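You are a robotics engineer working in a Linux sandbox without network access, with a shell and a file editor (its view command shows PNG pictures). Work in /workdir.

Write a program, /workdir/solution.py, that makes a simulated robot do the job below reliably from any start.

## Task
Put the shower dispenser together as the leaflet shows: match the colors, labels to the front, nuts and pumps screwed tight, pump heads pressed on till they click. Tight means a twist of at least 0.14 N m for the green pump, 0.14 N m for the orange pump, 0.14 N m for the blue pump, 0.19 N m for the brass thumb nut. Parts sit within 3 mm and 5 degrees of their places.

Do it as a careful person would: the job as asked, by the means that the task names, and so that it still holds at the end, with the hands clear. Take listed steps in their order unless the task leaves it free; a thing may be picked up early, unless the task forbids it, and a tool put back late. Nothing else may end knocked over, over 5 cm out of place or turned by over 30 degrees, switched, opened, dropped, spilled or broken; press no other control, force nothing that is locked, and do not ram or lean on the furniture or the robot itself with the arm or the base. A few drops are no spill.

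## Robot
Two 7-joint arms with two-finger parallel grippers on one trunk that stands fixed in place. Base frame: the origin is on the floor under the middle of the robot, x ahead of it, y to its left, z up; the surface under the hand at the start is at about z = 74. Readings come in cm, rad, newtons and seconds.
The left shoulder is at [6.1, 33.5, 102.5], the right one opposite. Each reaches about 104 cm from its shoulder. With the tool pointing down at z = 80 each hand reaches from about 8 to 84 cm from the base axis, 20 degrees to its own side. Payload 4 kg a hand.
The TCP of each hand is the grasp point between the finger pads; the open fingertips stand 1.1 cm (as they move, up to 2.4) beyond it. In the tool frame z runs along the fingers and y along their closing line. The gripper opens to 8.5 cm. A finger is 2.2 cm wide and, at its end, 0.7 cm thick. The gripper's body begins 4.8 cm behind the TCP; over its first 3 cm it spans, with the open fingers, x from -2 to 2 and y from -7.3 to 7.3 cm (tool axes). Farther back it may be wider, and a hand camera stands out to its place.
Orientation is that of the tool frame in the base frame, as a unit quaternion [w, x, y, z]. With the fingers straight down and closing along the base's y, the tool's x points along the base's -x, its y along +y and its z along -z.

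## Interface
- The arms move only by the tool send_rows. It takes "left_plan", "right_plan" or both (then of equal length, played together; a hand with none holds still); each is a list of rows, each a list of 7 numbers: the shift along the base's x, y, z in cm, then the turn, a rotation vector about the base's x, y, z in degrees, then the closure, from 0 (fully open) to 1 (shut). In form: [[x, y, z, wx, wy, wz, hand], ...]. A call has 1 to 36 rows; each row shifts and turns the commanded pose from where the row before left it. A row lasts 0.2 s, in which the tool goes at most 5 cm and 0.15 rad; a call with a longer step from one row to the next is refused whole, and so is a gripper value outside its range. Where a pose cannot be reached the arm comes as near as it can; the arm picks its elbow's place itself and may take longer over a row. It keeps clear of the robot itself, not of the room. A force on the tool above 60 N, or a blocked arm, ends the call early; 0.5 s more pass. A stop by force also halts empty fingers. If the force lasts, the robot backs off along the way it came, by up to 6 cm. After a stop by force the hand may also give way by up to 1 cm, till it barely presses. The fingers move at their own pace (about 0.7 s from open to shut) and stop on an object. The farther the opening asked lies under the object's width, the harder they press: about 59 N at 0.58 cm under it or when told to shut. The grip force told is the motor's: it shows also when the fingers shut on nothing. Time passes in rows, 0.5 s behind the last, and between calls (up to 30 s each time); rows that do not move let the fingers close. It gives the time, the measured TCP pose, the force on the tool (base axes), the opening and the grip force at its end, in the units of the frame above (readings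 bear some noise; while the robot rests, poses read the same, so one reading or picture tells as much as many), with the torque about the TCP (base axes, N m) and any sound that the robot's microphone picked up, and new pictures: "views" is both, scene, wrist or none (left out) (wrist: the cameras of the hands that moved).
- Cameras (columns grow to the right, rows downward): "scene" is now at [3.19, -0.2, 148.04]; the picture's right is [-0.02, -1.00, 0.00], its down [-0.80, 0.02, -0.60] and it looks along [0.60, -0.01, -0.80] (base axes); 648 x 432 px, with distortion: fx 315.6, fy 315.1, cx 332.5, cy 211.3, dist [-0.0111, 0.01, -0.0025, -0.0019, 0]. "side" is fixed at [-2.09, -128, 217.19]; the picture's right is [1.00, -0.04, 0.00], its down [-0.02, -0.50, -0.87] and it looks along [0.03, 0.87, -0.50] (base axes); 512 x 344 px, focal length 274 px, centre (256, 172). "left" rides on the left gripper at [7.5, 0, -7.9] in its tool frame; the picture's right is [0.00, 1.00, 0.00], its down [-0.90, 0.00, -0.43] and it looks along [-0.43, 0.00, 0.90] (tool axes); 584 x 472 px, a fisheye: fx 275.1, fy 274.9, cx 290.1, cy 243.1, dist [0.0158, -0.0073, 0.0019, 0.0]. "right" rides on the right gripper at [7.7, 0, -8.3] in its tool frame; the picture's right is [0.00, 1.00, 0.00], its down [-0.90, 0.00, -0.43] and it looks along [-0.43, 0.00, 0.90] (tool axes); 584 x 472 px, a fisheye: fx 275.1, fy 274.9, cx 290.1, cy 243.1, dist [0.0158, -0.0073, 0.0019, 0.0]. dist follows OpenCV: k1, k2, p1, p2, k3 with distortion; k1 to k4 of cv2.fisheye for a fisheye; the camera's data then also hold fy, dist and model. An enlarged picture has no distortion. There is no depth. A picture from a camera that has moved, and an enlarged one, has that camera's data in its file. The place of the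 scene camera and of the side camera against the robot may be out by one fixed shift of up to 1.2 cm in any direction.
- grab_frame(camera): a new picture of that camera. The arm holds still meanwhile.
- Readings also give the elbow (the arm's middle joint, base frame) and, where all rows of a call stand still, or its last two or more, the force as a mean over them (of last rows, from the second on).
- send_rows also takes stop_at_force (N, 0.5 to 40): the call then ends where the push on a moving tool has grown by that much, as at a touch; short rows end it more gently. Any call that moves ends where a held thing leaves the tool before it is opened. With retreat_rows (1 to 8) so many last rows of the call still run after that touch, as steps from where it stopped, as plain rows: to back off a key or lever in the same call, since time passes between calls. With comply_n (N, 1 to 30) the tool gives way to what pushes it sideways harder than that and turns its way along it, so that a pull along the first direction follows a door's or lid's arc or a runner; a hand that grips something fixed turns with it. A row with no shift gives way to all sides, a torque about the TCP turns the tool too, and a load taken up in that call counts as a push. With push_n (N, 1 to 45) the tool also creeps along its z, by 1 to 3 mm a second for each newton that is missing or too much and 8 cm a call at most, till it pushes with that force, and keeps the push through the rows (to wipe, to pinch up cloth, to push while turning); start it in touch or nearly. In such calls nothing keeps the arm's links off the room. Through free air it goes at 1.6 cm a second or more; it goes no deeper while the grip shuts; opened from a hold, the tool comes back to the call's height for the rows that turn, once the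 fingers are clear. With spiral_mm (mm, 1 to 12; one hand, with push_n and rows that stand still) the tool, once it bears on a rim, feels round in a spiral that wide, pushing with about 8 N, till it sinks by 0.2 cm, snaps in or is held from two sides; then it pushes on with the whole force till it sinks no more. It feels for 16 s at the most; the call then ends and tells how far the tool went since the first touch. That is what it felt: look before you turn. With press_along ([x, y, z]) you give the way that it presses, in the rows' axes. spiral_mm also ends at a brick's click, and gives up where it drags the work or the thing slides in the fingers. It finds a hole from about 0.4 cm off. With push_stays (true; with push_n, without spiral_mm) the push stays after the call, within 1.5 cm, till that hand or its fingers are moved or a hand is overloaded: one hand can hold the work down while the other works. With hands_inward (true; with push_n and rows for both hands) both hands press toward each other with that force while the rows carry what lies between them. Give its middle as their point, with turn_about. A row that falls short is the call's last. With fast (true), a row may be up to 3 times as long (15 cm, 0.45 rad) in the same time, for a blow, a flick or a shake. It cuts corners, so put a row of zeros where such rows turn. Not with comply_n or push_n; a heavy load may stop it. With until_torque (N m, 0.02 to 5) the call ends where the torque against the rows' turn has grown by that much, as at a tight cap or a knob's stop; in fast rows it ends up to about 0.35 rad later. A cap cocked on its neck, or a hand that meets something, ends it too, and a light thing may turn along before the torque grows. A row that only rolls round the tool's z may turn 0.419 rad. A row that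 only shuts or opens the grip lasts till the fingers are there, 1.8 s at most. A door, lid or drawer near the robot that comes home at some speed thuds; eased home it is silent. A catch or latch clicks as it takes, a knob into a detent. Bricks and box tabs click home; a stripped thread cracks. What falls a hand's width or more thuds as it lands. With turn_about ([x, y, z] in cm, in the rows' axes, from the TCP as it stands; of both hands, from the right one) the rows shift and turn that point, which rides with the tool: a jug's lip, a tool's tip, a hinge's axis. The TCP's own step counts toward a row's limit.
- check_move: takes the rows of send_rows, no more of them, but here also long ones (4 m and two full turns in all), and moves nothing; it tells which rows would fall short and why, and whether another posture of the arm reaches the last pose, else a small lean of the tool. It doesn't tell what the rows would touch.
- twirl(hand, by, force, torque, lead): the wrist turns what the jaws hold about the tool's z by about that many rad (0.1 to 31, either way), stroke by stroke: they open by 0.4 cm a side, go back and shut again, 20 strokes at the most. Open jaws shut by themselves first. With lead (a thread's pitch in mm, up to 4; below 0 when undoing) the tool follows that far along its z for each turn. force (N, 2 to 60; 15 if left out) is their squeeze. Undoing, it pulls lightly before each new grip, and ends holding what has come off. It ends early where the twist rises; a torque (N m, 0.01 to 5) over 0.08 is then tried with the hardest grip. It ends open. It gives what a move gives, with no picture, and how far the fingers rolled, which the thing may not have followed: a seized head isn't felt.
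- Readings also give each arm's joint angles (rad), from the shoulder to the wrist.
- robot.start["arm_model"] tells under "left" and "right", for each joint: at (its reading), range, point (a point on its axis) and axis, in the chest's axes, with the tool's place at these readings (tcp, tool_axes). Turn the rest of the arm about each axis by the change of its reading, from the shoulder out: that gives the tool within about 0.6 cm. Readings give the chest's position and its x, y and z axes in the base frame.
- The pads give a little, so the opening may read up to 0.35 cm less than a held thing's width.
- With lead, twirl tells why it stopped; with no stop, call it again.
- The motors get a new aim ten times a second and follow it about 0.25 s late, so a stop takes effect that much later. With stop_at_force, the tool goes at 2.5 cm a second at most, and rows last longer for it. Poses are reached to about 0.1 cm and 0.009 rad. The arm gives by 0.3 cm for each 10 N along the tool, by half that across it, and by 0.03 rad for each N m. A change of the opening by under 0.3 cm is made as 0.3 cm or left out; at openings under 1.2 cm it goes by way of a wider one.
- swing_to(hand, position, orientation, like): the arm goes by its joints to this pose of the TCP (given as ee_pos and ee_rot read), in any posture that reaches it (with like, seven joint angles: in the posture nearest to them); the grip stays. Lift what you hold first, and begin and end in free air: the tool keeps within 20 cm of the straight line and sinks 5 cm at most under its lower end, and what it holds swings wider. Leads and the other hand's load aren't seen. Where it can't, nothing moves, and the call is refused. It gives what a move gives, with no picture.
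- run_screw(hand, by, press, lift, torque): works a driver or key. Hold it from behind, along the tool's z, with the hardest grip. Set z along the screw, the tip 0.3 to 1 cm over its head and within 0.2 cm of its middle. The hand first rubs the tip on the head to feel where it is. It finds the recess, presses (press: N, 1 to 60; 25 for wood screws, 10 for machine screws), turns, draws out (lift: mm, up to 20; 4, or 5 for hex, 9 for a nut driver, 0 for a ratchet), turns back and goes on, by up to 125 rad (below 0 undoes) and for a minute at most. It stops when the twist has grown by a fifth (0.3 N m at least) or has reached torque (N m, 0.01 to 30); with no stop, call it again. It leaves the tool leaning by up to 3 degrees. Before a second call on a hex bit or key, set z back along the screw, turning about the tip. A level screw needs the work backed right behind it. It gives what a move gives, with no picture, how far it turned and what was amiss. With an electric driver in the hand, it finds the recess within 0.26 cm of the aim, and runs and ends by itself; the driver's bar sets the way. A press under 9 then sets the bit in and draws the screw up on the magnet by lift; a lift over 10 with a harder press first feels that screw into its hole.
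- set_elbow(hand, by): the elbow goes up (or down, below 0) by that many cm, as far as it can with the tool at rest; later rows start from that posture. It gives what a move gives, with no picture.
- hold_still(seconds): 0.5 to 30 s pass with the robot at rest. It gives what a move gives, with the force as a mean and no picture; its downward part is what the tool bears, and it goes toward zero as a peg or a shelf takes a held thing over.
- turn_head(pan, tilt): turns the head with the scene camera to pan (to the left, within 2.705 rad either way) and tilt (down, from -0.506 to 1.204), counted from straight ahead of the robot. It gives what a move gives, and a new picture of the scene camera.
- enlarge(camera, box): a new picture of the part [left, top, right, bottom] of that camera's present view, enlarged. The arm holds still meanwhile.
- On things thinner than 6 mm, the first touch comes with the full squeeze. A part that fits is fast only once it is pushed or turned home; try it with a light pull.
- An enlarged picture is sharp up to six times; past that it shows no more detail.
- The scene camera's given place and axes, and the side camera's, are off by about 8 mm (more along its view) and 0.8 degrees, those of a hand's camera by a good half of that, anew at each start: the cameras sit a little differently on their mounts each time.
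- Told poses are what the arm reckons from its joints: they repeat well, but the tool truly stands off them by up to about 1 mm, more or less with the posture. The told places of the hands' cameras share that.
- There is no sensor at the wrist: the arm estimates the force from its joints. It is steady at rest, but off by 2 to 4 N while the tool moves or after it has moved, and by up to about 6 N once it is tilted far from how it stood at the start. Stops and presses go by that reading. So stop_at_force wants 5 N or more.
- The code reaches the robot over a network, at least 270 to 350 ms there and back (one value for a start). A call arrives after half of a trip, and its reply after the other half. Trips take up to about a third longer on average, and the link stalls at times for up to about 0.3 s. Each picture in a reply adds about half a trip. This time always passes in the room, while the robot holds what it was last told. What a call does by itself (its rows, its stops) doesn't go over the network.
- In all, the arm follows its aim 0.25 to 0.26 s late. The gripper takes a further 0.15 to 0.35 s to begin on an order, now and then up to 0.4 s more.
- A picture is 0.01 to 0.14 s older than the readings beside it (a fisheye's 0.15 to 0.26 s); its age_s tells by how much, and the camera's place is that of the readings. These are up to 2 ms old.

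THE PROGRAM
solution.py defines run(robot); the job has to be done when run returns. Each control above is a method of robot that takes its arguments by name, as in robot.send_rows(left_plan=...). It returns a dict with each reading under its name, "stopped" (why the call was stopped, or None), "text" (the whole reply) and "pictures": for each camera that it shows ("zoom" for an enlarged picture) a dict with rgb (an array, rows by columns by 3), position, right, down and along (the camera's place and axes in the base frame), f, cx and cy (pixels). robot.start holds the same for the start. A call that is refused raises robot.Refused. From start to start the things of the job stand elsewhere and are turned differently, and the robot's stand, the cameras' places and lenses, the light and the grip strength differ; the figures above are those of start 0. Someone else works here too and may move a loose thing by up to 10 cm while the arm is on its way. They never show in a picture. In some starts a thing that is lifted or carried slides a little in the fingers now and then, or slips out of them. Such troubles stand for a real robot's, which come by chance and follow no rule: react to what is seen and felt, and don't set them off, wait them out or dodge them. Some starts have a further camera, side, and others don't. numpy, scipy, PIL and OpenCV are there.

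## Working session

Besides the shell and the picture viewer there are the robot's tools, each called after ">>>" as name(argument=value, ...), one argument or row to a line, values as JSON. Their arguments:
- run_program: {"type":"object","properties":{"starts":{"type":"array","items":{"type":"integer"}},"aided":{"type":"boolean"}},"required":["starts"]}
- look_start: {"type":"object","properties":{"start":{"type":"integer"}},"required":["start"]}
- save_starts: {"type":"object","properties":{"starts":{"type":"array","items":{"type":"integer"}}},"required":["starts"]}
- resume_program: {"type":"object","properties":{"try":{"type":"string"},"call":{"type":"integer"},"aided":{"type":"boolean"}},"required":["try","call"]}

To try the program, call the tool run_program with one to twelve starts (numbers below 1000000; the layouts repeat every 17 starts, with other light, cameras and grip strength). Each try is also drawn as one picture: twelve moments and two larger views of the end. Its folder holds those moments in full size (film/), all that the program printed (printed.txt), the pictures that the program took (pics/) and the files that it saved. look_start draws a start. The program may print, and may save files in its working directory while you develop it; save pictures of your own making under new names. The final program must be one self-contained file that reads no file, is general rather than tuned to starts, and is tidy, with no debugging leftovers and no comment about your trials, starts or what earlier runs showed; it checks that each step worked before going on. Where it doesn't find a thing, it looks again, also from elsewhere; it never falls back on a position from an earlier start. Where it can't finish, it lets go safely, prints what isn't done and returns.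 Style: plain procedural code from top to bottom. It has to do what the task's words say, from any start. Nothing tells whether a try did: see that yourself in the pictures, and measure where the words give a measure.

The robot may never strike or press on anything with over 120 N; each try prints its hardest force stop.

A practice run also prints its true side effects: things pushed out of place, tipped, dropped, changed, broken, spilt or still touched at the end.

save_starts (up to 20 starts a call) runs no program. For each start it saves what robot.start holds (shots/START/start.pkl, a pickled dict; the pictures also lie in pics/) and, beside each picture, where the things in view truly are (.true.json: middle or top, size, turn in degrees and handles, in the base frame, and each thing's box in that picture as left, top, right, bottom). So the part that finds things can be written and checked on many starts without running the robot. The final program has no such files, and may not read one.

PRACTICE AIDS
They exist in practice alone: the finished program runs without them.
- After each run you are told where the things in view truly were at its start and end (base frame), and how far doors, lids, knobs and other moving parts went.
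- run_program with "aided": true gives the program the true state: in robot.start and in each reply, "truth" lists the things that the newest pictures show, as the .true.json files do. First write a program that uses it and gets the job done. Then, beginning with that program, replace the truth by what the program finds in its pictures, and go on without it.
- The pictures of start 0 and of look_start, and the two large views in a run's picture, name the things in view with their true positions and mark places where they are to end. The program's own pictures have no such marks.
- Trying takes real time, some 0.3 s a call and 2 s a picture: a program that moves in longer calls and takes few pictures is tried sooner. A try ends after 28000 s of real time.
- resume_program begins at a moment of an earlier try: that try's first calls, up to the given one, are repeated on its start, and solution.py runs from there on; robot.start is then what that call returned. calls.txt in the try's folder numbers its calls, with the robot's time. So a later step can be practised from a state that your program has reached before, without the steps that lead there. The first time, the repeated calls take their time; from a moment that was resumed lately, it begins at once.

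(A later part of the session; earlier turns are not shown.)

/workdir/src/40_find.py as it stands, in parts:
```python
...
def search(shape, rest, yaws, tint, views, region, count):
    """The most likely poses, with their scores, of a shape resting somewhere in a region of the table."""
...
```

```bash
cd /workdir/src; cat 60_task.py
```

```text
# ---------------------------------------------------------------- choosing a grip

ANY_YAW = tuple(range(0, 360, 15))
HANDLING = {
    # width of the grip; height of the fingertips on the part; yaws of the tool against the part;
    # turns that leave the part alike; heights over its seat from which it is aimed and at which it enters;
    # and how far off its seat's height it may touch down
    "bottle": dict(width=4.81, tips=7.0, yaws=(0, 180), alike=(0,), aim=14.7, entry=2.0, off=0.8),
    "bar": dict(width=4.4, tips=0.2, yaws=(0, 180), alike=(0, 180), aim=4.5, entry=2.8, off=0.7),
    "nut": dict(width=2.54, tips=0.3, yaws=ANY_YAW, alike=ANY_YAW, aim=3.2, entry=0.5, off=0.28),
    "pump": dict(width=3.2, tips=0.35, yaws=ANY_YAW, alike=ANY_YAW, aim=10.0, entry=0.7, off=0.38),
    "head": dict(width=2.36, tips=0.3, yaws=(90, 72, 108, -90, -72, -108), alike=(0,), aim=3.0, entry=0.35, off=0.22),
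}
# For a fallen part: the width of the grip, and the point of the part that lies between the pads.
CROSSWISE = {"bottle": (4.81, (0, 0, 7.5)), "nut": (2.54, (0, 0, 1.3)), "pump": (3.2, (0, 0, 1.3)),
             "head": (4.85, (0, -1.3, 1.35))}
first_seen = []
tried_grips = []


def grip(name, yaw, pitch):
    """The tool's pose in an upright part's frame, for a grip that is turned and pitched by so many degrees."""
    how, tilt = HANDLING[kind(name)], np.radians(pitch)
    tips = pose((how["tips"] + 1.1 * abs(np.sin(tilt))) * UP, yaw) @ pose(turn=(0, tilt, 0))
    return tips @ pose(fingertip(how["width"]) * UP) @ DOWN


def fallen_grip(name, heading, pitch):
    """The tool's pose in a fallen part's frame, for a grip that leans toward a heading,
    with its camera on the upper side, or on the lower side if the pitch is negative."""
    width, centre = CROSSWISE[kind(name)]
    corner = apply(things[name], centre)
    corner[2] = max(corner[2] - 1.4, extent(name, things[name])[0, 2] + 0.05)
    pads = pose(corner, heading + 180 * (pitch < 0)) @ pose(turn=(0, np.radians(pitch), 0))
    return inverse(things[name]) @ pads @ pose((-np.clip(pitch / 23, -1.1, 1.1), 0, fingertip(width))) @ DOWN


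def headings(name):
    """The directions toward which a hand may lean to turn a fallen part up by a quarter turn."""
    if lean_of(things[name]) < 135:
        return [bearing_of(things[name][:3, 2])]
    return bearing_of(things[name][:3, 0]) + np.arange(0, 360, 30 if kind(name) == "nut" else 180)


def free_places(name, turn):
    """Poses for a part, turned as given, on the most open spots of the table near it."""
    spots = np.array(list(product(range(44, 63, 6), range(-36, 37, 6), [TABLE + 1])))
    room = np.min([distance(shape, apply(inverse(place), spots)) for shape, place in scenery(name)], axis=0)
    merit = np.minimum(room, 11) - 0.1 * np.linalg.norm(spots - things[name][:3, 3], axis=1)
    return [pose((x, y, 0), yaw) @ resting(name, turn) for x, y, _ in spots[np.argsort(-merit)[:6]] for yaw in ANY_YAW[::2]]


def seats(name):
    return [seat(name) @ pose(yaw=turn) for turn in HANDLING[kind(name)]["alike"]]


def upright_ways(name):
    """Ways to take an upright part to its seat: each has a grip, its width, the poses in which it may end, and a cost."""
    how, ends = HANDLING[kind(name)], seats(name)
    return [dict(hold=grip(name, yaw, pitch), width=how["width"], ends=ends,
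                 cost=0.4 * abs(pitch) + 0.1 * abs(wrap(yaw, 90)) * (kind(name) == "head"))
            for yaw, pitch in product(how["yaws"], (0, 8, -8, 16, -16))]


def turning_ways(name):
    """Ways to turn a fallen part up by a quarter turn. A pump, which cannot stand, goes straight to its seat."""
    ways, angle = [], np.radians(lean_of(things[name]) if lean_of(things[name]) < 135 else 90)
    for heading in headings(name):
        turned = pose(turn=apply(pose(yaw=heading), (0, -angle, 0))) @ things[name]
        ends = seats(name) if kind(name) == "pump" else free_places(name, turned)
        ways += [dict(hold=fallen_grip(name, heading, pitch), width=CROSSWISE[kind(name)][0], ends=ends,
                      cost=0.1 * abs(abs(pitch) - 55))
                 for pitch in (55, 64) + (-28, -36) * (kind(name) != "pump")]
    return ways


def shifting_ways(name):
    """Ways to lay a fallen part, as it lies, where there is room to turn it up."""
    heading, width = headings(name)[0], CROSSWISE[kind(name)][0]
    then, others = fallen_grip(name, heading, 55), scenery(name)
    ends = sorted(free_places(name, things[name]),
                  key=lambda end: min(strain(hand, end @ then, opening(width), others) for hand in SIDES))
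    return [dict(hold=fallen_grip(name, heading + turn, pitch), width=width, ends=ends[:8], cost=0.2 * abs(pitch))
            for turn, pitch in product((0, 180), (0, 15, -15, 30, -30))]


def choose(name, ways):
    """The way, hand and end pose that are least awkward, with their cost."""
    picks, best = [], {"cost": np.inf}
    for hand, way in product(SIDES, ways):
        tool = things[name] @ way["hold"]
        again = sum(other == hand and np.linalg.norm(difference(tool, before) * [1, 1, 1, 6, 6, 6]) < 3
                    for other, before in tried_grips)
        cost = strain(hand, leaned(hand, tool), opening(way["width"]), scenery(name)) + 2 * max(1 - slack(hand, tool), 0)
        picks.append(dict(way, hand=hand, cost=way["cost"] + cost + 5 * again))
    others = scenery(name, base(name)) if base(name) != "holder" else scenery(name)
    for pick in sorted(picks, key=lambda way: way["cost"]):
        for end in pick["ends"] if pick["cost"] < best["cost"] - 0.3 else ():
            cost = pick["cost"] + strain(pick["hand"], end @ pick["hold"], opening(pick["width"]), others)
            if cost < best["cost"]:
                best = dict(pick, end=end, cost=cost)
    return best


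# ---------------------------------------------------------------- taking and placing

AIMS = [[(0, 0), (0.15, 0), (-0.15, 0), (0, 0.15), (0, -0.15)],
        [(0, 0), (0.15, 0.15), (-0.15, -0.15), (0.15, -0.15), (-0.15, 0.15)],
        [(0, 0), (0.3, 0), (-0.3, 0), (0, 0.3), (0, -0.3)]]


def refit(name, view, spread, reach, least):
    """Brings a thing's pose up to date from one close view."""
    place, share = fit(SHAPES[kind(name)], things[name], [view], spread, reach, scenery(name))
    if share < least:
        raise Trouble(f"the {name} is not where it should be")
    things[name] = place


def squared(inside, hold):
    """A part's pose in the tool frame once the pads have centred it and set it flat between them."""
    slip = inside @ hold
    swing = Rotation.from_matrix(slip[:3, :3]).as_rotvec() * [0, 1, 0]
    return pose(slip[:3, 3] * [1, 0, 1], turn=swing) @ inverse(hold)


def take(name, way):
    """Looks at a part from just above, and grips it."""
    hand, hold, width = way["hand"], way["hold"], way["width"]
    hover = extent(name, things[name])[1, 2] - apply(things[name] @ hold, fingertip(width) * UP)[2] + 2.0
    first_seen[:] = [spot for spot in first_seen if np.linalg.norm(spot - things[name][:3, 3]) > 1]
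    tried_grips.append((hand, things[name] @ hold))
    state["gap"][hand] = opening(width)
    travel(hand, things[name] @ hold, hover)
    for _ in range(3):
        before = things[name]
        refit(name, look(hand, NEAR), sliding(0.7), 0.7, 0.55)
        if np.linalg.norm(difference(things[name], before) * [1, 1, 1, 5, 5, 5]) < 0.6:
            break
        move(hand, [leaned(hand, raised(things[name] @ hold, hover))], still=2)
    if move(hand, column(hand, things[name] @ hold, hover, 0), step=1.5, stop_at_force=8):
        raise Trouble(f"the {hand} hand met something beside the {name}")
    if abs(set_gap(hand, 0) - width) > 0.35:
        raise Trouble(f"the {hand} hand did not get the {name}")
    inside = squared(inverse(measured(hand)) @ things[name], hold)
    state["load"][hand] = {"name": name, "width": width, "inside": inside, "from": things[name]}


def release(hand):
    """Opens the fingers and lifts them off the part."""
    load = state["load"].pop(hand)
    things[load["name"]] = measured(hand) @ load["inside"]
    set_gap(hand, opening(load["width"]))
    move(hand, column(hand, measured(hand), 0, 8 if kind(load["name"]) == "bottle" else 5)[1:], step=2.5, still=2)


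def put(hand, place):
    """Sets the load down in this pose, by touch."""
    target = place @ inverse(state["load"][hand]["inside"])
    travel(hand, target, 9)
    if not move(hand, column(hand, target, 9, 1.5), step=1.5, still=1, stop_at_force=7):
        move(hand, column(hand, target, 1.5, -1.2), step=0.3, stop_at_force=6)
    release(hand)


def pick_up(name):
    """Takes a part for its seat, and gives the way chosen; a fallen part is first turned upright."""
    shifted = False
    for _ in range(7):
        untouched = any(np.linalg.norm(spot - things[name][:3, 3]) < 0.7 for spot in first_seen)
        if fallen(things[name]) or not (untouched or on_seat(name)):
            examine(name)
        upright = not fallen(things[name])
        if upright and kind(name) == "bottle":
            read_label(name)
        way = choose(name, upright_ways(name) if upright else turning_ways(name))
        shifted = not upright and not shifted and way["cost"] > 12
        if shifted:
            way = choose(name, shifting_ways(name))
        take(name, way)
        if upright or (kind(name) == "pump" and not shifted):
            return way
        put(way["hand"], way["end"])
    raise Trouble(f"the {name} does not stay upright")


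def measure_load(hand, view):
    """Finds how the load sits between the fingers; it may have slid or swung."""
    load, tool = state["load"][hand], measured(hand)
    name, found = load["name"], []
    spread = (0.3, 0.05, 0.3, 0.3, 4.0, 6.0 if kind(name) == "head" else 0.4)
    for slide, swing in product((0, 0.5, 1.0), (0, 8, -8)):
        start = tool @ pose((0, 0, slide), turn=(0, np.radians(swing), 0)) @ load["inside"]
        found.append(fit(SHAPES[kind(name)], start, [view], spread, 0.4, scenery(name), tool))
        if found[-1][1] > 0.75:
            break
    things[name], share = max(found, key=lambda result: result[1])
    if share < 0.45:
        raise Trouble(f"cannot make out the {name} in the {hand} hand")
    load["inside"] = inverse(tool) @ things[name]


def set_down(hand, name, turn):
    """Brings the load over its seat, aims by sight and lowers it till it touches; tries beside it if it stays high."""
    how, load = HANDLING[kind(name)], state["load"][hand]

    def target(aside=(0, 0)):
        return pose((*aside, 0)) @ seat(name) @ turn @ inverse(load["inside"])

    lookout = (-7.5, 0) if name == "bar" else (0, 0)
    travel(hand, target(lookout), how["aim"])
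    state["heard"] = ""
    for aims in AIMS:
        view = look(hand, HELD if kind(name) in ("nut", "head", "pump") and lean_of(target() @ DOWN) < 20 else WIDE)
        measure_load(hand, view)
        refit(base(name), view, sliding(0.3, 1.0), 0.4, 0.4)
        height = how["entry"] + 0.5
        blocked = move(hand, column(hand, target(), how["aim"], height), step=1.5, still=1, stop_at_force=8)
        for aside in aims:
            if not blocked and not move(hand, column(hand, target(aside), height, -1.6), step=0.3, stop_at_force=7):
                raise Trouble(f"the {name} found nothing to rest on")
            height = measured(hand)[2, 3] - target()[2, 3]
            if height < how["off"]:
                return
            move(hand, [raised(measured(hand), 0.6)], still=1)
            height, blocked = height + 0.6, False
        back = leaned(hand, raised(target(lookout), how["aim"]))
        move(hand, column(hand, target(), height, how["aim"]) + [back], still=2)
    raise Trouble(f"the {name} does not go in")


def press_on(hand, name):
    """Presses the held head straight down, harder step by step, and takes the force off again.
    Tells whether it has clicked home."""
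    start, sent = measured(hand), np.zeros(6)
    for goal in (12, 21, 29, 36, 42, 47, 51, 53, 53):
        drift, push = difference(measured(hand), start), reading(hand, "ft_force")[2]
        if "snap" in state["heard"] or push > 50 or drift[2] < -HOME["head"] - 0.5:
            break
        step = -0.7 * drift
        step[2] = -np.clip((goal - push) / 16, 0.1, 0.8)
        send(hand, [step / 2, step / 2, 0 * step])
        sent += step
    send(hand, 3 * [(difference(measured(hand), start) * [0, 0, 1, 0, 0, 0] - sent) / 3])
    if "snap" in state["heard"]:
        return True
    measure_load(hand, look(hand, HELD))
    return height_over_home(name) < 0.25


# ---------------------------------------------------------------- screwing

THREADS = {"nut": dict(pitch=1.0, twist=0.19), "pump": dict(pitch=3.2, twist=0.14)}


def height_over_home(name):
    return things[name][2, 3] - seat(name)[2, 3] + HOME[kind(name)]


def on_seat(name):
    miss = difference(things[name], seat(name))
    return np.linalg.norm(miss[:2]) < 0.4 and miss[2] < 0.6 and lean_of(things[name]) < 10


def look_at_seated(hand, name):
    """Finds a part on its seat, and tells whether it is all the way down."""
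    refit(name, look(hand, WIDE if name == "bar" else NEAR), (0.15, 0.15, 0.5, 0.5, 0.5, 6), 0.4, 0.5)
    if not on_seat(name):
        raise Trouble(f"the {name} sits beside its place")
    return height_over_home(name) < 0.3


def straight_over(name, yaw):
    """The tool straight over a nut or pump, at its gripping height."""
    return pose(things[name][:3, 3] + 0.1 * UP, yaw) @ grip(name, 0, 0)


def holds_twist(hand, name):
    """Grips a nut or pump hard and turns on in small steps till the twist is well above that asked for."""
    degree = np.radians([0, 0, 0, 0, 0, -1])
    send(hand, [4 * degree, 4 * degree, 0 * degree, 0 * degree])
    needed = reading(hand, "torque")[2] + THREADS[kind(name)]["twist"] + 0.15
    set_gap(hand, 0)
    for _ in range(16):
        send(hand, [1.2 * degree, 0 * degree, 0 * degree])
        tight = reading(hand, "torque")[2] > needed
        if tight:
            break
    set_gap(hand, opening(HANDLING[kind(name)]["width"]))
    return tight


def screw_tight(name):
    gap, thread = opening(HANDLING[kind(name)]["width"]), THREADS[kind(name)]
    hover = SHAPES[kind(name)]["high"][2] + 1.5
    others = scenery(name, base(name))
    hand, yaw = min(product(SIDES, ANY_YAW), key=lambda way: strain(way[0], straight_over(name, way[1]), gap, others)
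                    - 0.3 * min(slack(way[0], straight_over(name, way[1])), 4))
    state["gap"][hand], stopped = gap, None
    for _ in range(8):
        travel(hand, straight_over(name, yaw), hover)
        home = look_at_seated(hand, name)
        if move(hand, column(hand, straight_over(name, yaw), hover, 0), step=1.5, stop_at_force=8):
            raise Trouble(f"the {hand} hand met something beside the {name}")
        if stopped and home and holds_twist(hand, name):
            return
        top = measured(hand)[2, 3]
        stopped = call("twirl", hand=hand, by=31, force=15, torque=thread["twist"] + 0.06, lead=thread["pitch"])["stopped"]
        things[name] = raised(things[name], measured(hand)[2, 3] - top)
    raise Trouble(f"the {name} does not get tight")


# ---------------------------------------------------------------- the job

def place_on_seat(name):
    way = pick_up(name)
    hand, turn = way["hand"], inverse(seat(name)) @ way["end"]
    for _ in range(3):
        set_down(hand, name, turn)
        if kind(name) != "head" or press_on(hand, name):
            break
    release(hand)
    if kind(name) not in THREADS and not look_at_seated(hand, name):
        raise Trouble(f"the {name} stands too high")


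def install(name):
    clicked = kind(name) == "head" and height_over_home(name) < 0.3
    if not (on_seat(name) and (kind(name) in THREADS or clicked)):
        place_on_seat(name)
    if kind(name) in THREADS:
        screw_tight(name)
    if kind(name) == "bottle":
        check_label(name)
    if kind(name) in ("bottle", "head") and abs(wrap(yaw_of(things[name]) - yaw_of(things["holder"]))) > 4.5:
        raise Trouble(f"the {name} does not face the front")


def let_go():
    """Puts a load back where it came from, and gets the hands out of the way."""
    for hand in sorted(SIDES, key=lambda h: measured(h)[2, 3]):
        if hand in state["load"]:
            put(hand, state["load"][hand]["from"])
        elif reading(hand, "finger_gap") < 6:
            set_gap(hand, reading(hand, "finger_gap") + 1.4)
        park(hand)


def run(robot):
    state.update(robot=robot, readings=robot.start, gap=dict.fromkeys(SIDES, OPENING))
    fresh, troubles = False, 0
    while len(built) < len(PARTS) and troubles < 6:
        name = PARTS[len(built)]
        try:
            if not fresh:
                let_go()
                survey()
            if not pockets:
                first_seen[:] = [things[part][:3, 3] for part in PARTS]
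                read_tags()
            install(name)
            built.append(name)
            tried_grips.clear()
            fresh, troubles = True, 0
        except Trouble as trouble:
            print(f"Trouble: {trouble}.")
            fresh, troubles = False, troubles + (3 if isinstance(trouble, Lost) else 1)
    for _ in range(3):
        try:
            let_go()
            break
        except Trouble as trouble:
            print(f"Trouble: {trouble}.")
    print("Not done: " + ", ".join(PARTS[len(built):]) if len(built) < len(PARTS) else "The dispenser is together.")
```

```bash
cd /workdir; cat hooks.py chaos.py mkplans.py sl.py plans.py
```

```text
# ======== development hooks
import pickle, time, sys
LOG=open('log.txt','w'); META=[]; N=[0]
def note(*a):
    LOG.write(' '.join(str(np.round(x,2).tolist()) if isinstance(x,(np.ndarray,np.floating,float)) else str(x) for x in a)+'\n'); LOG.flush()
_call=call
def call(control,**k):
    t=time.time(); r=_call(control,**k); N[0]+=1
    h=k.get('hand') or ('left' if 'left_plan' in k else 'right')
    o={a:b for a,b in k.items() if 'plan' not in a and a!='hand'}
    if h+'_plan' in k: o['n']=len(k[h+'_plan']); o['sum']=np.sum(k[h+'_plan'],0)[:6].round(2).tolist()
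    if h+'_ee_pos' in r:
        m=measured(h)
        extra={a:b for a,b in r.items() if not a.startswith(('left','right','chest','head ','stopped','text','time','pictures','truth'))}
        note(' ',N[0],control,h[0],o,'t',r['time'],'real',round(time.time()-t),'p',r[h+'_ee_pos'],'yaw',round(yaw_of(m@DOWN),1),'lean',round(lean_of(m@DOWN),1),'F',r[h+'_ft_force'],'Tz',r[h+'_torque'][2],'gap',r[h+'_finger_gap'],r[h+'_grasp_force'],'j',np.array(r[h+'_joint angles']),('SHORT '+r['text'][r['text'].find('out of reach'):][:150].replace('\n',' ')) if 'out of reach' in r['text'] else '',('STOP '+r['stopped']) if r['stopped'] else '',('EXTRA '+str(extra)) if extra else '')
    if 'truth' in r: state['truth']=r['truth']
    return r
def truths():
    tr=state.get('truth') or []
    return tr['things'] if isinstance(tr,dict) else tr
def tpose(t):
    n=t['name']; k=n.split()[-1]; m=pose((*t['centre'][:2],t['foot_top_z'][0]),t['yaw'])
    if k=='head': m=m@pose((0,1.3,0))
    if k=='pump': m=m@pose((0,0,7.8))
    return k,m,t['tilt']
def terr(name):
    if name not in things: return 'missing'
    if fallen(things[name]):
        c=extent(name,things[name]).mean(0); C=[(np.linalg.norm(t['centre']-c),i,t) for i,t in enumerate(truths()) if t['name'].split()[-1]==kind(name)]
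        if not C: return 'no truth'
        t=min(C)[2]; return f"err {np.round(c-t['centre'],2).tolist()} lean {lean_of(things[name]):.1f}/{t['tilt']}"
    C=[(np.linalg.norm(m[:3,3]-things[name][:3,3]),i,m,tl) for i,(k,m,tl) in enumerate(map(tpose,truths())) if k==kind(name)]
    if not C: return 'no truth'
    _,_,m,tl=min(C); d=things[name][:3,3]-m[:3,3]
    per={'bottle':90,'head':360,'nut':1e-3,'pump':1e-3}.get(kind(name),180)
    return f"err {np.round(d,2).tolist()} yaw {wrap(yaw_of(things[name])-yaw_of(m),per):.1f} lean {lean_of(things[name]):.1f}/{tl}"
_look=look
def look(hand,box):
    v=_look(hand,box)
    META.append(dict(n=N[0],hand=hand,tool=measured(hand),mount=mounts.get(hand,MOUNT),gap=reading(hand,'finger_gap'),f=v['f'],centre=v['centre'],box=box,truth=truths(),tag=sys._getframe(1+(sys._getframe(1).f_code.co_name=='add_view')).f_code.co_name,things=dict(things),load=dict(state['load'].get(hand,{})),job=JOB[0]))
    pickle.dump(META,open('meta.pkl','wb')); note('  look',N[0],META[-1]['tag'])
    return v
_fit=fit; SH=[]; JOB=['']
def fit(*a,**k):
    r=_fit(*a,**k); SH.append(round(float(r[1]),2)); return r
_refit=refit
def refit(name,*a):
    SH.clear(); b=things[name]
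    try: _refit(name,*a)
    finally: note('FIT',sys._getframe(1).f_code.co_name,name,'share',SH,'moved',things[name][:3,3]-b[:3,3],terr(name))
_ml=measure_load
def measure_load(hand,view):
    SH.clear(); L=state['load'][hand]; b=L['inside']
    try: _ml(hand,view)
    finally: note('LOAD',L['name'],'share',SH,'moved',difference(L['inside'],b)*[1,1,1,57.3,57.3,57.3],terr(L['name']))
_fm=find_mount
def find_mount(v):
    r=_fm(v); note('MOUNT',difference(r[0],MOUNT)*[1,1,1,57.3,57.3,57.3],r[1]); return r
_survey=survey
def survey():
    t=time.process_time()
    try: _survey()
    finally:
        state['truth']=[t for m in META[-6:] for t in m['truth']]
        for n in ['holder','stand']+PARTS[len(built):]: note('SURVEY',n,things[n][:3,3] if n in things else '',MER.get(n),terr(n))
        note('cpu',time.process_time()-t)
_find=find; MER={}
def find(name,*a):
    MER[name]=r=_find(name,*a); return r
_cand=candidates; CAND=[]
def candidates(name,rest,*a):
    C=list(_cand(name,rest,*a))
    if C: CAND.append(f'{lean_of(rest):.0f}:{max(c[0] for c in C):.2f}')
    return C
_examine=examine
def examine(name):
    CAND.clear()
    try: _examine(name)
    finally: note('EXAMINE',name,CAND,things[name][:3,3] if name in things else '',terr(name))
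_choose=choose
def choose(name,ways):
    w=_choose(name,ways); note('PLAN',name,w['hand'],'pitch',lean_of(things[name]@w['hold']@DOWN),lean_of(w['end']@w['hold']@DOWN),'end',w['end'][:3,3],'cost',w['cost']); return w
_install=install
def install(name):
    JOB[0]=name; note('INSTALL',name)
    try: _install(name)
    except Trouble as e: note('TROUBLE',e); raise
_sd=set_down
def set_down(hand,name,turn):
    _sd(hand,name,turn); note('DOWN',name,(measured(hand)@state['load'][hand]['inside'])[:3,3]-seat(name)[:3,3])
_run=run
def run(robot):
    try: _run(robot)
    except Exception:
        import traceback; note('CRASH',traceback.format_exc()); print(traceback.format_exc()[-600:])
    note('END')
CHAOS=[]; RNG=np.random.default_rng(3)
_sd2=set_down
def set_down(hand,name,turn):
    if name in CHAOS:
        CHAOS.remove(name)
        here=measured(hand); level=max(extent(n,p)[1,2] for n,p in things.items() if n not in('leaflet',name))+2+hang(hand,here)
        top=raised(here,level-here[2,3]); way=seat(name)[:3,3]-top[:3,3]; way[2]=0
        goal=nudge(top,np.r_[way*(RNG.uniform(0.6,0.7) if kind(name)=='pump' else RNG.uniform(0.25,0.6)),0,0,0])
        move(hand,[leaned(hand,top),leaned(hand,goal)],still=1)
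        state['load'].pop(hand); set_gap(hand,8.5); note('CHAOS drop',name)
        raise Trouble('dropped on purpose')
    _sd2(hand,name,turn)
_st=screw_tight
def screw_tight(name):
    if not NOSCREW[0]: return _st(name)
    hand=min(SIDES,key=lambda h:np.linalg.norm(measured(h)[:2,3]-things[name][:2,3]))
    if lean_of(measured(hand)@DOWN)>20: travel(hand,leaned(hand,straight_over(name,yaw_of(measured(hand)@DOWN))),6)
    note('SEATED',look_at_seated(hand,name))
NOSCREW=[False]
_sv2=survey
def survey():
    _sv2()
    if NOSCREW[0]:
        for n in PARTS[len(built):]:
            if kind(n) in('nut','head') and MER.get(n,2)<1.65 and n==PARTS[len(built)] and not on_seat(n): raise Lost('weak')
_run2=run
def run(robot):
    key=round(robot.start['left_ee_pos'][0]+robot.start['right_ee_pos'][1],2)
    if key in PLANS:
        order=[n.strip('*') for n in PLANS[key]]; CHAOS[:]=[n.strip('*') for n in PLANS[key] if '*' in n]; NOSCREW[0]=True
        PARTS[:]=order+[n for n in PARTS if n not in order]; ORDER[:]=order
    note('MODE',key,CHAOS)
    global survey
    sv=survey
    def survey():
        try: sv()
        except Lost:
            if not NOSCREW[0] or kind(PARTS[len(built)]) not in('nut','head'): raise
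            gone=PARTS.pop(len(built)); things.pop(gone,None); note('SKIP',gone); raise Trouble('skipped')
    _run2(robot)
ORDER=[]
_in2=install
def install(name):
    if ORDER and name not in ORDER: let_go(); raise RuntimeError('test over')
    _in2(name)
import pickle,sys
N={'gb':'green bottle','ob':'orange bottle','bb':'blue bottle','bar':'bar','n1':'first nut','n2':'second nut','gp':'green pump','op':'orange pump','bp':'blue pump','gh':'green head','oh':'orange head','bh':'blue head'}
P={}
for a in sys.argv[1:]:
    n,l=a.split(':'); s=pickle.load(open(f'shots/{n}/start.pkl','rb'))
    P[round(s['left_ee_pos'][0]+s['right_ee_pos'][1],2)]=[N[x.strip('*')]+'*'*('*' in x) for x in l.split(',')]
open('plans.py','w').write(f'PLANS={P}\n'); print(P)
import sys,re
f,a,b=sys.argv[1],sys.argv[2],int(sys.argv[3]); L=open(f'/workdir/runs/{f}/log.txt').read().split('\n')
k=[i for i,l in enumerate(L) if re.search(a,l)][int(sys.argv[4]) if len(sys.argv)>4 else 0]
for l in L[k:k+b]:
    if l.startswith('  look') or 'enlarge' in l or l.startswith('SURVEY'): continue
    l=re.sub(r" j \[.*?\]","",l) if '-j' not in sys.argv else l
    l=re.sub(r" real \d+","",l).replace("'stop_at_force'","saf").replace("send_rows ","").replace("'","").replace(', ',' ')
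    l=re.sub(r"sum: \[(.*?)\]",lambda m:'d['+' '.join(f'{float(x):.1f}'.replace('-0.0','0').replace('0.0','0') if abs(float(x))<10 else f'{float(x):.0f}' for x in m.group(1).split())+']',l)
    l=re.sub(r"STOP stopped in row (\d+) \(\w+ hand\): the force on the tool changed.*",r"TOUCH row \1",l)
    print(l[:230].strip())
PLANS={24.94: ['green bottle*', 'green pump*', 'green head*', 'first nut*', 'second nut*'], 16.59: ['first nut*', 'orange bottle*', 'orange pump*', 'orange head*', 'blue bottle', 'blue pump', 'blue head*']}
```

```bash
cd /workdir; grep -nE "^(INSTALL|PLAN|EXAMINE|TROUBLE|CHAOS|SEATED|DOWN|LOAD|FIT|CRASH|SKIP)" runs/015_start36/log.txt | cut -c1-220 | sed -n 1,90p; ls runs/015_start36
```

```text
41:INSTALL green bottle
42:PLAN green bottle left pitch 0.01 0.0 end [59.76, -6.61, 74.77] cost 3.3
48:FIT take green bottle share [0.88] moved [0.01, -0.02, 0.01] err [0.01, 0.07, -0.0] yaw -0.6 lean 0.0/0
53:CHAOS drop green bottle
54:TROUBLE dropped on purpose
86:INSTALL green bottle
95:EXAMINE green bottle ['0:1.05', '90:2.01'] [54.19, 11.9, 76.35] err [0.25, -0.48, -0.06] lean 90.1/90
96:PLAN green bottle right pitch 28.0 62.09 end [50.0, 6.0, 73.78] cost 16.74
97:PLAN green bottle left pitch 0.0 0.0 end [56.08, 11.56, 76.42] cost 1.37
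101:FIT take green bottle share [0.49] moved [0.0, 0.0, 0.0] err [0.25, -0.48, -0.06] lean 90.1/90
102:TROUBLE the green bottle is not where it should be
134:INSTALL green bottle
143:EXAMINE green bottle ['0:1.18', '90:2.05'] [54.18, 11.92, 76.35] err [0.26, -0.47, -0.06] lean 90.2/90
144:PLAN green bottle right pitch 28.0 62.21 end [50.0, 6.0, 73.78] cost 17.02
145:PLAN green bottle right pitch 0.0 0.0 end [56.06, 11.56, 76.47] cost 2.99
151:FIT take green bottle share [0.65] moved [0.21, -0.08, -0.02] err [0.46, -0.56, -0.09] lean 90.2/90
168:EXAMINE green bottle ['0:1.14', '90:2.07'] [55.83, 11.43, 76.31] err [-0.06, -0.21, -0.1] lean 90.1/90
169:PLAN green bottle right pitch 55.0 35.14 end [50.0, 6.0, 73.78] cost 3.75
175:FIT take green bottle share [0.84] moved [-0.05, 0.1, -0.0] err [-0.11, -0.12, -0.1] lean 90.1/90
192:EXAMINE green bottle ['0:2.12', '90:1.31'] [49.86, 6.04, 73.98] err [0.06, -0.06, -0.02] yaw -0.5 lean 0.2/0
193:PLAN green bottle right pitch 0.22 0.03 end [59.85, -6.6, 74.68] cost 0.39
199:FIT take green bottle share [0.81] moved [-0.03, 0.07, 0.01] err [0.03, 0.02, -0.01] yaw -0.2 lean 0.2/0
205:LOAD green bottle share [0.83] moved [0.03, -0.02, 0.5, 0.01, -0.17, -0.06] err [0.06, 0.03, 0.1] yaw -0.2 lean 0.4/1
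206:FIT set_down holder share [0.9] moved [-0.02, -0.09, -0.0] err [0.1, 0.02, -0.12] yaw 0.0 lean 0.0/0
209:DOWN green bottle [0.01, 0.01, 0.18]
213:FIT look_at_seated green bottle share [0.91] moved [0.08, -0.05, -0.05] err [0.12, 0.07, 0.0] yaw 0.4 lean 0.5/0
216:INSTALL green pump
217:PLAN green pump right pitch 0.0 0.0 end [59.81, -6.72, 87.3] cost 2.88
221:FIT take green pump share [0.94] moved [-0.12, -0.0, 0.0] err [0.03, 0.1, -0.02] yaw -0.0 lean 0.0/0
226:CHAOS drop green pump
227:TROUBLE dropped on purpose
258:INSTALL green pump
265:EXAMINE green pump ['90:1.93'] [45.94, -23.21, 75.46] err [0.13, 0.55, -0.14] lean 89.7/90
266:PLAN green pump right pitch 55.0 34.67 end [59.8, -6.69, 87.3] cost 103.19
267:PLAN green pump right pitch 0.0 0.0 end [55.95, -31.71, 75.59] cost 55.32
271:FIT take green pump share [0.79] moved [-0.07, -0.03, 0.02] err [0.06, 0.51, -0.12] lean 89.7/90
273:TROUBLE the right hand met something beside the green pump
305:INSTALL green pump
312:EXAMINE green pump ['90:1.91'] [45.93, -23.22, 75.46] err [0.13, 0.52, -0.15] lean 90.6/90
313:PLAN green pump right pitch 55.0 35.56 end [59.77, -6.68, 87.27] cost 100.93
314:PLAN green pump right pitch 0.0 0.0 end [55.11, -25.46, 75.61] cost 56.82
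318:FIT take green pump share [0.64] moved [0.01, 0.02, 0.01] err [0.13, 0.55, -0.14] lean 90.6/90
320:TROUBLE the right hand met something beside the green pump
352:INSTALL green pump
359:EXAMINE green pump ['90:1.93'] [45.94, -23.2, 75.44] err [0.13, 0.55, -0.16] lean 90.1/90
360:PLAN green pump right pitch 55.0 35.06 end [59.81, -6.61, 87.27] cost 104.35
361:PLAN green pump right pitch 0.0 0.0 end [55.95, -31.71, 75.59] cost 59.65
365:FIT take green pump share [0.8] moved [-0.11, -0.03, 0.02] err [0.02, 0.52, -0.15] lean 90.1/90
367:TROUBLE the right hand met something beside the green pump
399:INSTALL green pump
406:EXAMINE green pump ['90:1.89'] [45.93, -23.23, 75.44] err [0.13, 0.52, -0.16] lean 89.7/90
407:PLAN green pump right pitch 55.0 34.65 end [59.76, -6.67, 87.26] cost 104.82
408:PLAN green pump right pitch 30.0 30.0 end [56.05, -34.29, 75.59] cost 59.07
412:FIT take green pump share [0.87] moved [-0.16, -0.02, 0.03] err [-0.03, 0.5, -0.13] lean 89.7/90
414:TROUBLE the right hand met something beside the green pump
446:INSTALL green pump
453:EXAMINE green pump ['90:1.92'] [45.93, -23.21, 75.41] err [0.12, 0.55, -0.18] lean 89.3/90
454:PLAN green pump right pitch 55.0 34.31 end [59.75, -6.68, 87.24] cost 100.53
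455:PLAN green pump right pitch 0.0 0.0 end [55.1, -25.45, 75.59] cost 62.19
459:FIT take green pump share [0.66] moved [0.03, 0.01, 0.01] err [0.15, 0.55, -0.16] lean 89.3/90
461:TROUBLE the right hand met something beside the green pump
calls.txt
film.png
log.txt
meta.pkl
printed.txt
solution.py
```

```bash
cd /workdir; grep -nE "^(INSTALL|PLAN|EXAMINE|TROUBLE|CHAOS|SEATED|CRASH|SKIP)|SHORT" runs/015_start40/log.txt | cut -c1-200 | sed -n 1,90p
```

```text
41:INSTALL first nut
42:PLAN first nut right pitch 0.0 0.01 end [44.02, 4.68, 86.71] cost 0.64
47:TROUBLE the first nut is not where it should be
80:INSTALL first nut
87:EXAMINE first nut ['0:2.16', '90:1.66', '180:1.76'] [47.96, -15.66, 74.11] err [-0.04, -0.06, 0.11] yaw -0.0 lean 0.0/0
88:PLAN first nut right pitch 0.0 0.01 end [44.01, 4.68, 86.72] cost 0.72
97:CHAOS drop first nut
98:TROUBLE dropped on purpose
130:INSTALL first nut
137:EXAMINE first nut ['0:2.17', '90:1.68', '180:1.78'] [46.08, -10.9, 74.09] err [-0.02, -0.0, 0.09] yaw 0.0 lean 0.0/0
138:PLAN first nut right pitch 0.0 0.01 end [44.04, 4.73, 86.72] cost 0.64
157:SEATED False
158:INSTALL orange bottle
159:PLAN orange bottle left pitch 0.0 0.01 end [52.54, -2.63, 74.81] cost 0.23
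170:CHAOS drop orange bottle
171:TROUBLE dropped on purpose
203:INSTALL orange bottle
212:EXAMINE orange bottle ['0:2.22', '90:1.32'] [55.75, 10.9, 74.05] err [-0.05, -0.1, 0.05] yaw 0.1 lean 0.0/0
213:PLAN orange bottle right pitch 0.04 0.0 end [52.52, -2.62, 74.8] cost 0.46
238:INSTALL orange pump
239:PLAN orange pump right pitch 0.0 0.0 end [52.62, -2.57, 87.4] cost 2.86
250:CHAOS drop orange pump
251:TROUBLE dropped on purpose
281:INSTALL orange pump
288:EXAMINE orange pump ['90:1.93'] [46.55, -12.0, 75.8] err [-0.05, -0.15, 0.2] lean 90.0/90
289:PLAN orange pump left pitch 55.0 35.05 end [52.48, -2.51, 87.42] cost 10.19
311:SEATED False
312:INSTALL orange head
313:PLAN orange head right pitch 8.0 8.0 end [52.53, -2.73, 91.02] cost 3.79
324:CHAOS drop orange head
325:TROUBLE dropped on purpose
355:INSTALL orange head
365:EXAMINE orange head ['0:1.82', '85:1.72', '85:1.64', '180:1.82'] [64.2, -16.97, 75.88] err [0.09, 0.13, -0.02] lean 180.0/180
366:PLAN orange head right pitch 28.0 62.0 end [54.57, -36.98, 75.12] cost 55.62
367:PLAN orange head right pitch 0.0 0.0 end [42.71, -18.0, 75.86] cost 4.44
389:EXAMINE orange head ['0:1.90', '85:1.75', '85:1.74', '180:1.92'] [42.79, -17.98, 75.89] err [-0.02, 0.22, -0.01] lean 180.0/180
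390:PLAN orange head right pitch 55.0 35.0 end [42.64, -17.59, 75.12] cost 4.06
412:EXAMINE orange head ['0:1.65', '85:1.77', '85:1.91', '180:1.73'] [42.9, -17.29, 75.2] err [-0.12, -0.37, 0.38] lean 85.1/85
413:PLAN orange head right pitch 55.0 30.09 end [44.65, -16.87, 73.86] cost 2.66
435:EXAMINE orange head ['0:2.15', '85:1.67', '85:1.74', '180:1.80'] [44.62, -16.85, 74.09] err [0.01, -0.05, 0.09] yaw -0.8 lean 0.0/0
436:PLAN orange head right pitch 0.0 0.0 end [52.55, -2.68, 90.98] cost 0.0
458:INSTALL blue bottle
459:PLAN blue bottle left pitch 0.0 0.01 end [57.24, -6.61, 74.77] cost 0.11
482:INSTALL blue pump
483:PLAN blue pump right pitch 0.01 0.0 end [57.27, -6.69, 87.33] cost 2.87
504:SEATED False
505:INSTALL blue head
506:PLAN blue head right pitch 0.0 0.0 end [57.25, -6.63, 91.08] cost 0.43
515:CHAOS drop blue head
516:TROUBLE dropped on purpose
542:INSTALL blue head
552:EXAMINE blue head ['0:1.69', '85:1.76', '85:2.04', '180:1.72'] [49.88, -17.84, 75.27] err [-0.22, -0.17, 0.45] lean 84.5/85
553:PLAN blue head right pitch 28.0 56.54 end [45.2, -12.17, 73.86] cost 30.81
554:PLAN blue head right pitch 0.0 0.0 end [42.63, -11.75, 75.1] cost 0.43
576:EXAMINE blue head ['0:1.74', '85:1.74', '85:2.14', '180:1.78'] [42.6, -11.61, 75.21] err [-0.18, -0.29, 0.4] lean 84.3/85
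577:PLAN blue head right pitch 36.0 48.33 end [45.18, -12.4, 73.86] cost 3.1
600:EXAMINE blue head ['0:2.07', '85:1.67', '85:1.60', '180:1.81'] [45.2, -12.36, 74.05] err [-0.06, 0.03, 0.05] yaw 0.1 lean 0.0/0
601:PLAN blue head right pitch 0.0 0.0 end [57.3, -6.68, 91.08] cost 0.4
627:CRASH Traceback (most recent call last):
```

View /workdir/runs/015_start36/film.png

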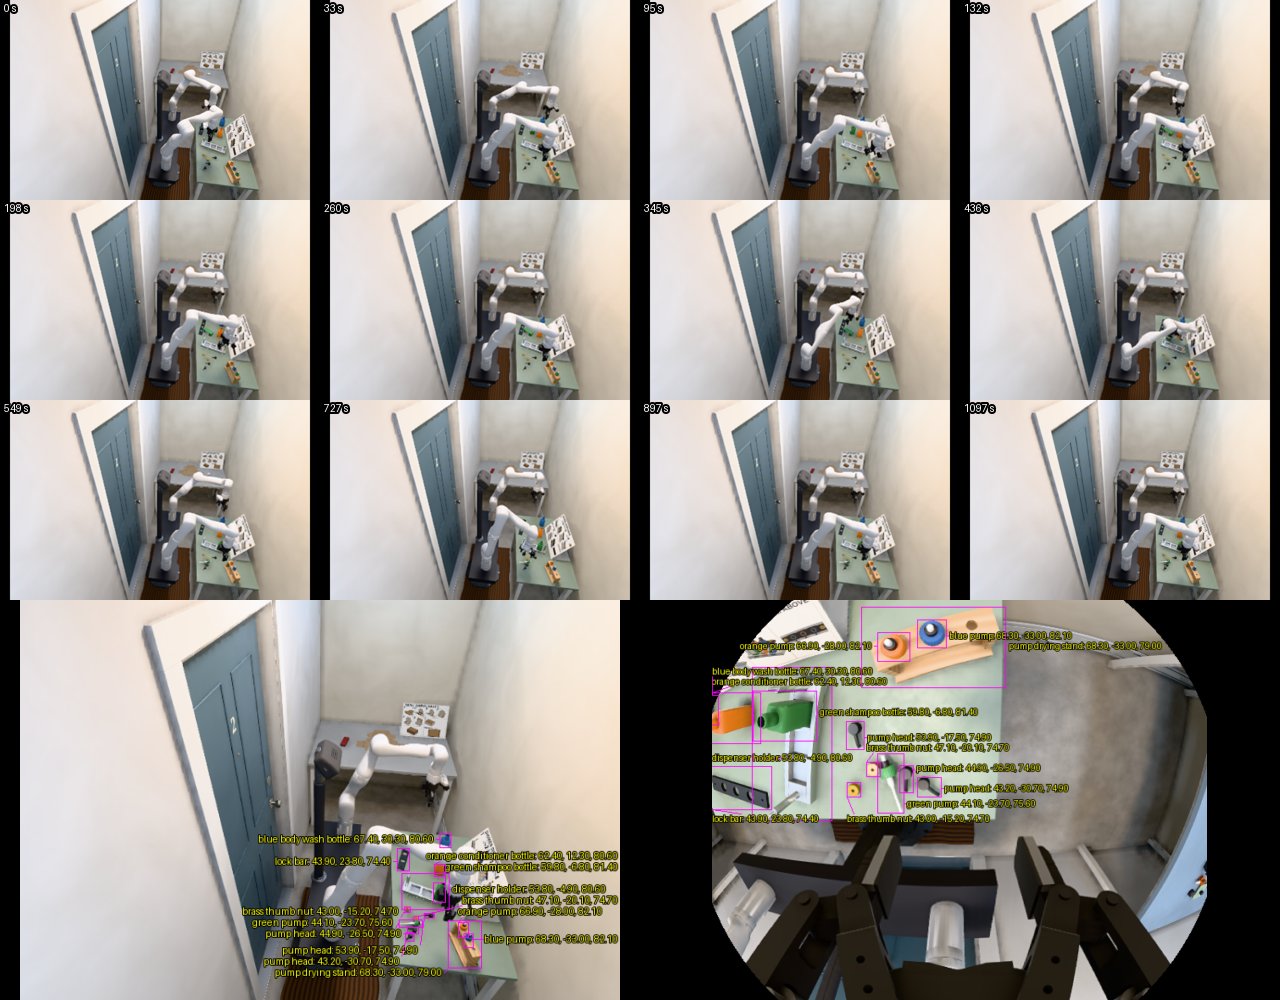

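```bash
cd /workdir; python3 sl.py 015_start36 "EXAMINE green pump" 12; python3 - <<'E'
import pickle,numpy as np
M=pickle.load(open('runs/015_start36/meta.pkl','rb'))
m=[x for x in M if x['tag']=='take' and x['job']=='green pump'][1]
for n,p in m['things'].items(): print(n,p[:3,3].round(1),p[:3,2].round(2),round(np.degrees(np.arctan2(p[1,0],p[0,0]))))
tr=m['truth']
for t in tr: print(t['name'],t['centre'],t['yaw'],t['tilt'])
E
```

```text
EXAMINE green pump [90:1.93] [45.94 -23.21 75.46] err [0.13 0.55 -0.14] lean 89.7/90
PLAN green pump right pitch 55.0 34.67 end [59.8 -6.69 87.3] cost 103.19
PLAN green pump right pitch 0.0 0.0 end [55.95 -31.71 75.59] cost 55.32
171 r {n: 19 d[6.0 -4.5 -2.8 -0.1 0 -108]} t 635.1 p [47.24 -22.82 92.51] yaw -168.0 lean 0.3 F [-1.6 1.9 2.4] Tz 0.03 gap 4.72 0.0
172 r {saf: 10 n: 5 d[0 -0.1 -11 -0.2 0.1 -0.2]} t 640.8 p [47.09 -23.0 81.41] yaw -168.5 lean 0.2 F [0.8 1.3 3.5] Tz 0.01 gap 4.72 0.1
FIT take green pump share [0.79] moved [-0.07 -0.03 0.02] err [0.06 0.51 -0.12] lean 89.7/90
174 r {saf: 8 n: 5 d[0.1 0 -5.0 0.2 0 0.3]} t 644.2 p [47.21 -23.0 77.94] yaw -168.0 lean 0.1 F [0.5 0.5 4.6] Tz 0.16 gap 4.72 0.6  TOUCH row 5
TROUBLE the right hand met something beside the green pump
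175 r {n: 1 d[0 0 0 0 0 0]} t 645.6 p [47.2 -23.0 77.93] yaw -168.0 lean 0.1 F [0.8 0.6 3.1] Tz 0.17 gap 6.12 0.1
176 r {n: 9 d[0 0 30 0 0 0]} t 648.2 p [47.14 -22.98 107.96] yaw -167.8 lean 0.2 F [0.0 1.3 0.2] Tz 0.01 gap 6.12 0.1
177 swing_to r {position: [52.0 -36.0 108.0] orientation: [0 1 0 0] like: [0 0.4 0 1.4 0 1.34 0]} t 650.5 p [51.99 -35.88 108.04] yaw -179.9 lean 0.0 F [0.2 0.9 1.0] Tz 0.07 gap 6.12 0.0
leaflet [80.4  4.8 74. ] [-0.  0.  1.] -90
holder [53.9 -4.9 73.9] [-0.  0.  1.] 163
green bottle [59.9 -6.7 74.8] [-0.01  0.    1.  ] 164
stand [ 68.5 -32.9  74. ] [-0. -0.  1.] 106
green head [ 44.1 -29.7  74. ] [0. 0. 1.] -38
first nut [ 47.3 -20.1  74. ] [-0.  0.  1.] 0
second nut [ 43.2 -15.2  74. ] [-0.  0.  1.] 0
orange bottle [62.5 12.3 74. ] [-0.  0.  1.] 81
blue bottle [67.5 30.4 74. ] [-0. -0.  1.] 92
bar [44.  23.9 73.9] [0. 0. 1.] 76
orange pump [ 67.  -27.9  84. ] [0. 0. 1.] 0
blue pump [ 68.5 -32.9  84. ] [-0.  0.  1.] 0
orange head [ 55.3 -17.2  74. ] [ 0. -0.  1.] -83
blue head [ 46.3 -26.5  74. ] [-0.  0.  1.] -96
green pump [ 45.9 -23.2  75.5] [0.98 0.21 0.01] 11
dispenser holder [53.8, -4.9, 80.6] 163.0 0
green shampoo bottle [59.8, -6.8, 81.4] 163.0 0
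orange conditioner bottle [62.4, 12.3, 80.6] 80.0 0
blue body wash bottle [67.4, 30.3, 80.6] 180.0 0
lock bar [43.9, 23.8, 74.4] -105.0 0
green pump [44.1, -23.7, 75.6] -78.0 90
pump head [53.9, -17.5, 74.9] -81.0 0
orange pump [66.9, -28.0, 82.1] -74.0 0
pump head [45.0, -26.4, 74.9] -95.0 0
blue pump [68.3, -33.0, 82.1] -74.0 0
pump head [43.2, -30.7, 74.9] -39.0 0
brass thumb nut [43.0, -15.2, 74.7] -99.0 0
brass thumb nut [47.1, -20.1, 74.7] -119.0 0
pump drying stand [68.3, -33.0, 79.0] -74.0 0
shower dispenser leaflet [80.3, 4.7, 87.3] -90.0 0
```

```bash
cd /workdir; python3 - <<'E'
import re
for f in ('015_start47','015_start35'):
    print(f); n=0
    L=open(f'runs/{f}/log.txt').read().split('\n')
    out=[]
    for l in L:
        if l.startswith('INSTALL') and ('nut' in l or 'pump' in l): out.append('\n'+l)
        m=re.search(r"twirl (\w).* p \[(.*?)\] yaw (\S+) .* Tz (\S+) gap (\S+) (\S+) .*?(STOP.*?)?EXTRA (.*)",l)
        if m: out.append(f"\n  twirl z{m.group(2).split(',')[2]} Tz {m.group(4)} {(m.group(7) or '')[5:60]} {re.sub(r'[a-z :{}]','',m.group(8))[:30]} | ")
        m=re.search(r"send_rows.*'n': (\d+), 'sum': \[0.0, 0.0, 0.0, -?0.0, -?0.0, (-1.2|-8.0)\].* yaw (\S+) .* Tz (\S+) gap (\S+) (\S+)",l)
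        if m: out.append(('B' if m.group(2)=='-8.0' else '')+m.group(4)+' ')
    s=''.join(out); print(s[:5200])
E
```

```text
015_start47

INSTALL first nut
  twirl z 89.42 Tz -0.08  ''16.057,''6 | 
  twirl z 89.15 Tz -0.14  ''16.057,''6 | 
  twirl z 88.97 Tz -0.2 the twist at the wrist rose to the torque asked for  ''5.515,''4 | B-0.06 0.45 
INSTALL second nut
  twirl z 89.36 Tz -0.04  ''16.93,''6 | 
  twirl z 88.96 Tz -0.01  ''16.93,''6 | 
  twirl z 89.01 Tz -0.2 the twist at the wrist rose to the torque asked for  ''3.735,''3 | B-0.12 0.02 0.0 -0.07 -0.1 0.04 -0.15 0.07 0.17 0.28 
INSTALL green pump
  twirl z 89.51 Tz -0.07  ''16.232,''6 | 
  twirl z 89.26 Tz -0.11 the twist at the wrist rose to the torque asked for  ''2.147,''3 | B-0.12 -0.07 0.01 0.42 
INSTALL orange pump
  twirl z 89.45 Tz -0.18  ''16.581,''6 | 
  twirl z 89.29 Tz -0.15 the twist at the wrist rose to the torque asked for  ''2.094,''3 | B-0.1 -0.13 -0.13 -0.11 0.29 
INSTALL blue pump
  twirl z 89.46 Tz -0.07  ''16.755,''6 | 
  twirl z 89.34 Tz -0.1 the twist at the wrist rose to the torque asked for  ''1.728,''3 | B-0.05 -0.07 -0.12 0.04 0.57 
015_start35

INSTALL first nut
INSTALL first nut
  twirl z 89.34 Tz 0.22  ''15.708,''6 | 
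  twirl z 89.06 Tz 0.01  ''15.708,''6 | 
  twirl z 88.83 Tz 0.03 the twist at the wrist rose to the torque asked for  ''6.51,''5 | B0.06 0.19 0.14 0.16 0.15 0.11 0.09 0.11 0.06 0.03 0.07 -0.03 0.05 0.15 0.18 0.27 0.36 
  twirl z 88.85 Tz 0.04 the twist at the wrist rose to the torque asked for  ''0.017,''2 | B0.13 0.34 0.35 0.42 0.3 0.33 0.31 0.28 0.18 0.16 0.01 0.03 -0.08 -0.1 -0.07 0.13 0.24 
  twirl z 88.82 Tz 0.07 the twist at the wrist rose to the torque asked for  ''0.017,''2 | B-0.01 0.31 0.29 0.22 0.28 0.22 0.16 0.15 0.15 0.08 0.11 0.05 0.1 -0.02 -0.02 0.15 0.23 
  twirl z 88.79 Tz 0.11 the twist at the wrist rose to the torque asked for  ''0.017,''2 | B0.16 0.36 0.3 0.37 0.26 0.23 0.31 0.34 0.32 0.3 0.27 0.16 0.14 0.04 -0.07 0.11 0.14 
  twirl z 88.81 Tz 0.08 the twist at the wrist rose to the torque asked for  ''0.035,''2 | B-0.03 0.31 0.25 0.21 0.14 0.2 0.11 0.07 0.1 0.04 0.14 0.11 0.01 0.1 0.04 0.08 0.14 
  twirl z 88.88 Tz 0.11 the twist at the wrist rose to the torque asked for  ''0.035,''2 | 
INSTALL first nut
  twirl z 88.88 Tz 0.17 the twist at the wrist rose to the torque asked for  ''0.0,''2 | B0.08 0.36 0.24 0.29 0.25 0.3 0.3 0.2 0.22 0.11 0.21 0.13 0.11 0.08 0.01 -0.01 0.07 
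  twirl z 88.87 Tz 0.05 the twist at the wrist rose to the torque asked for  ''0.035,''2 | B0.15 0.47 0.43 0.37 0.43 0.34 0.35 0.25 0.23 0.26 0.2 0.1 0.15 0.1 0.03 0.06 0.11 
  twirl z 88.9 Tz 0.13 the twist at the wrist rose to the torque asked for  ''0.035,''2 | B0.03 0.36 0.22 0.31 0.32 0.3 0.21 0.18 0.08 0.06 0.07 0.12 0.01 -0.01 0.06 -0.06 0.03 
  twirl z 88.89 Tz 0.05 the twist at the wrist rose to the torque asked for  ''0.035,''2 | B0.01 0.27 0.28 0.26 0.17 0.22 0.14 0.17 0.18 0.2 0.1 0.2 0.2 0.08 0.1 0.04 0.08 
  twirl z 88.9 Tz 0.09 the twist at the wrist rose to the torque asked for  ''0.017,''2 | B0.11 0.41 0.41 0.3 0.26 0.27 0.27 0.14 0.19 0.17 0.15 0.09 0.01 0.05 0.02 -0.01 -0.06 
  twirl z 88.89 Tz 0.05 the twist at the wrist rose to the torque asked for  ''0.035,''2 | B0.04 0.39 
INSTALL second nut
  twirl z 89.36 Tz -0.03  ''15.882,''6 | 
  twirl z 89.14 Tz -0.09  ''15.882,''6 | 
  twirl z 89.1 Tz -0.06 the twist at the wrist rose to the torque asked for  ''6.266,''4 | B-0.07 0.24 0.17 0.18 0.21 -0.06 -0.02 0.04 0.02 -0.02 -0.01 0.01 -0.08 -0.07 -0.09 -0.15 -0.11 
  twirl z 89.01 Tz 0.07 the twist at the wrist rose to the torque asked for  ''0.035,''2 | B-0.17 0.05 0.15 0.05 0.04 0.2 
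INSTALL green pump
  twirl z 89.41 Tz 0.03  ''15.359,''6 | 
  twirl z 89.2 Tz -0.22 the twist at the wrist rose to the torque asked for  ''3.019,''4 | B-0.07 -0.01 0.04 0.31 
INSTALL orange pump
  twirl z 89.39 Tz 0.11  ''16.232,''6 | 
  twirl z 89.29 Tz 0.06 the twist at the wrist rose to the torque asked for  ''2.147,''3 | B0.19 0.2 0.2 0.34 0.54 
INSTALL blue pump
  twirl z 89.54 Tz -0.06  ''15.708,''6 | 
  twirl z 89.32 Tz -0.1 the twist at the wrist rose to the torque asked for  ''2.513,''3 | B-0.01 0.0 0.0 0.11 0.28 0.19 0.2 0.1 -0.02 0.09 0.12 0.31 
```

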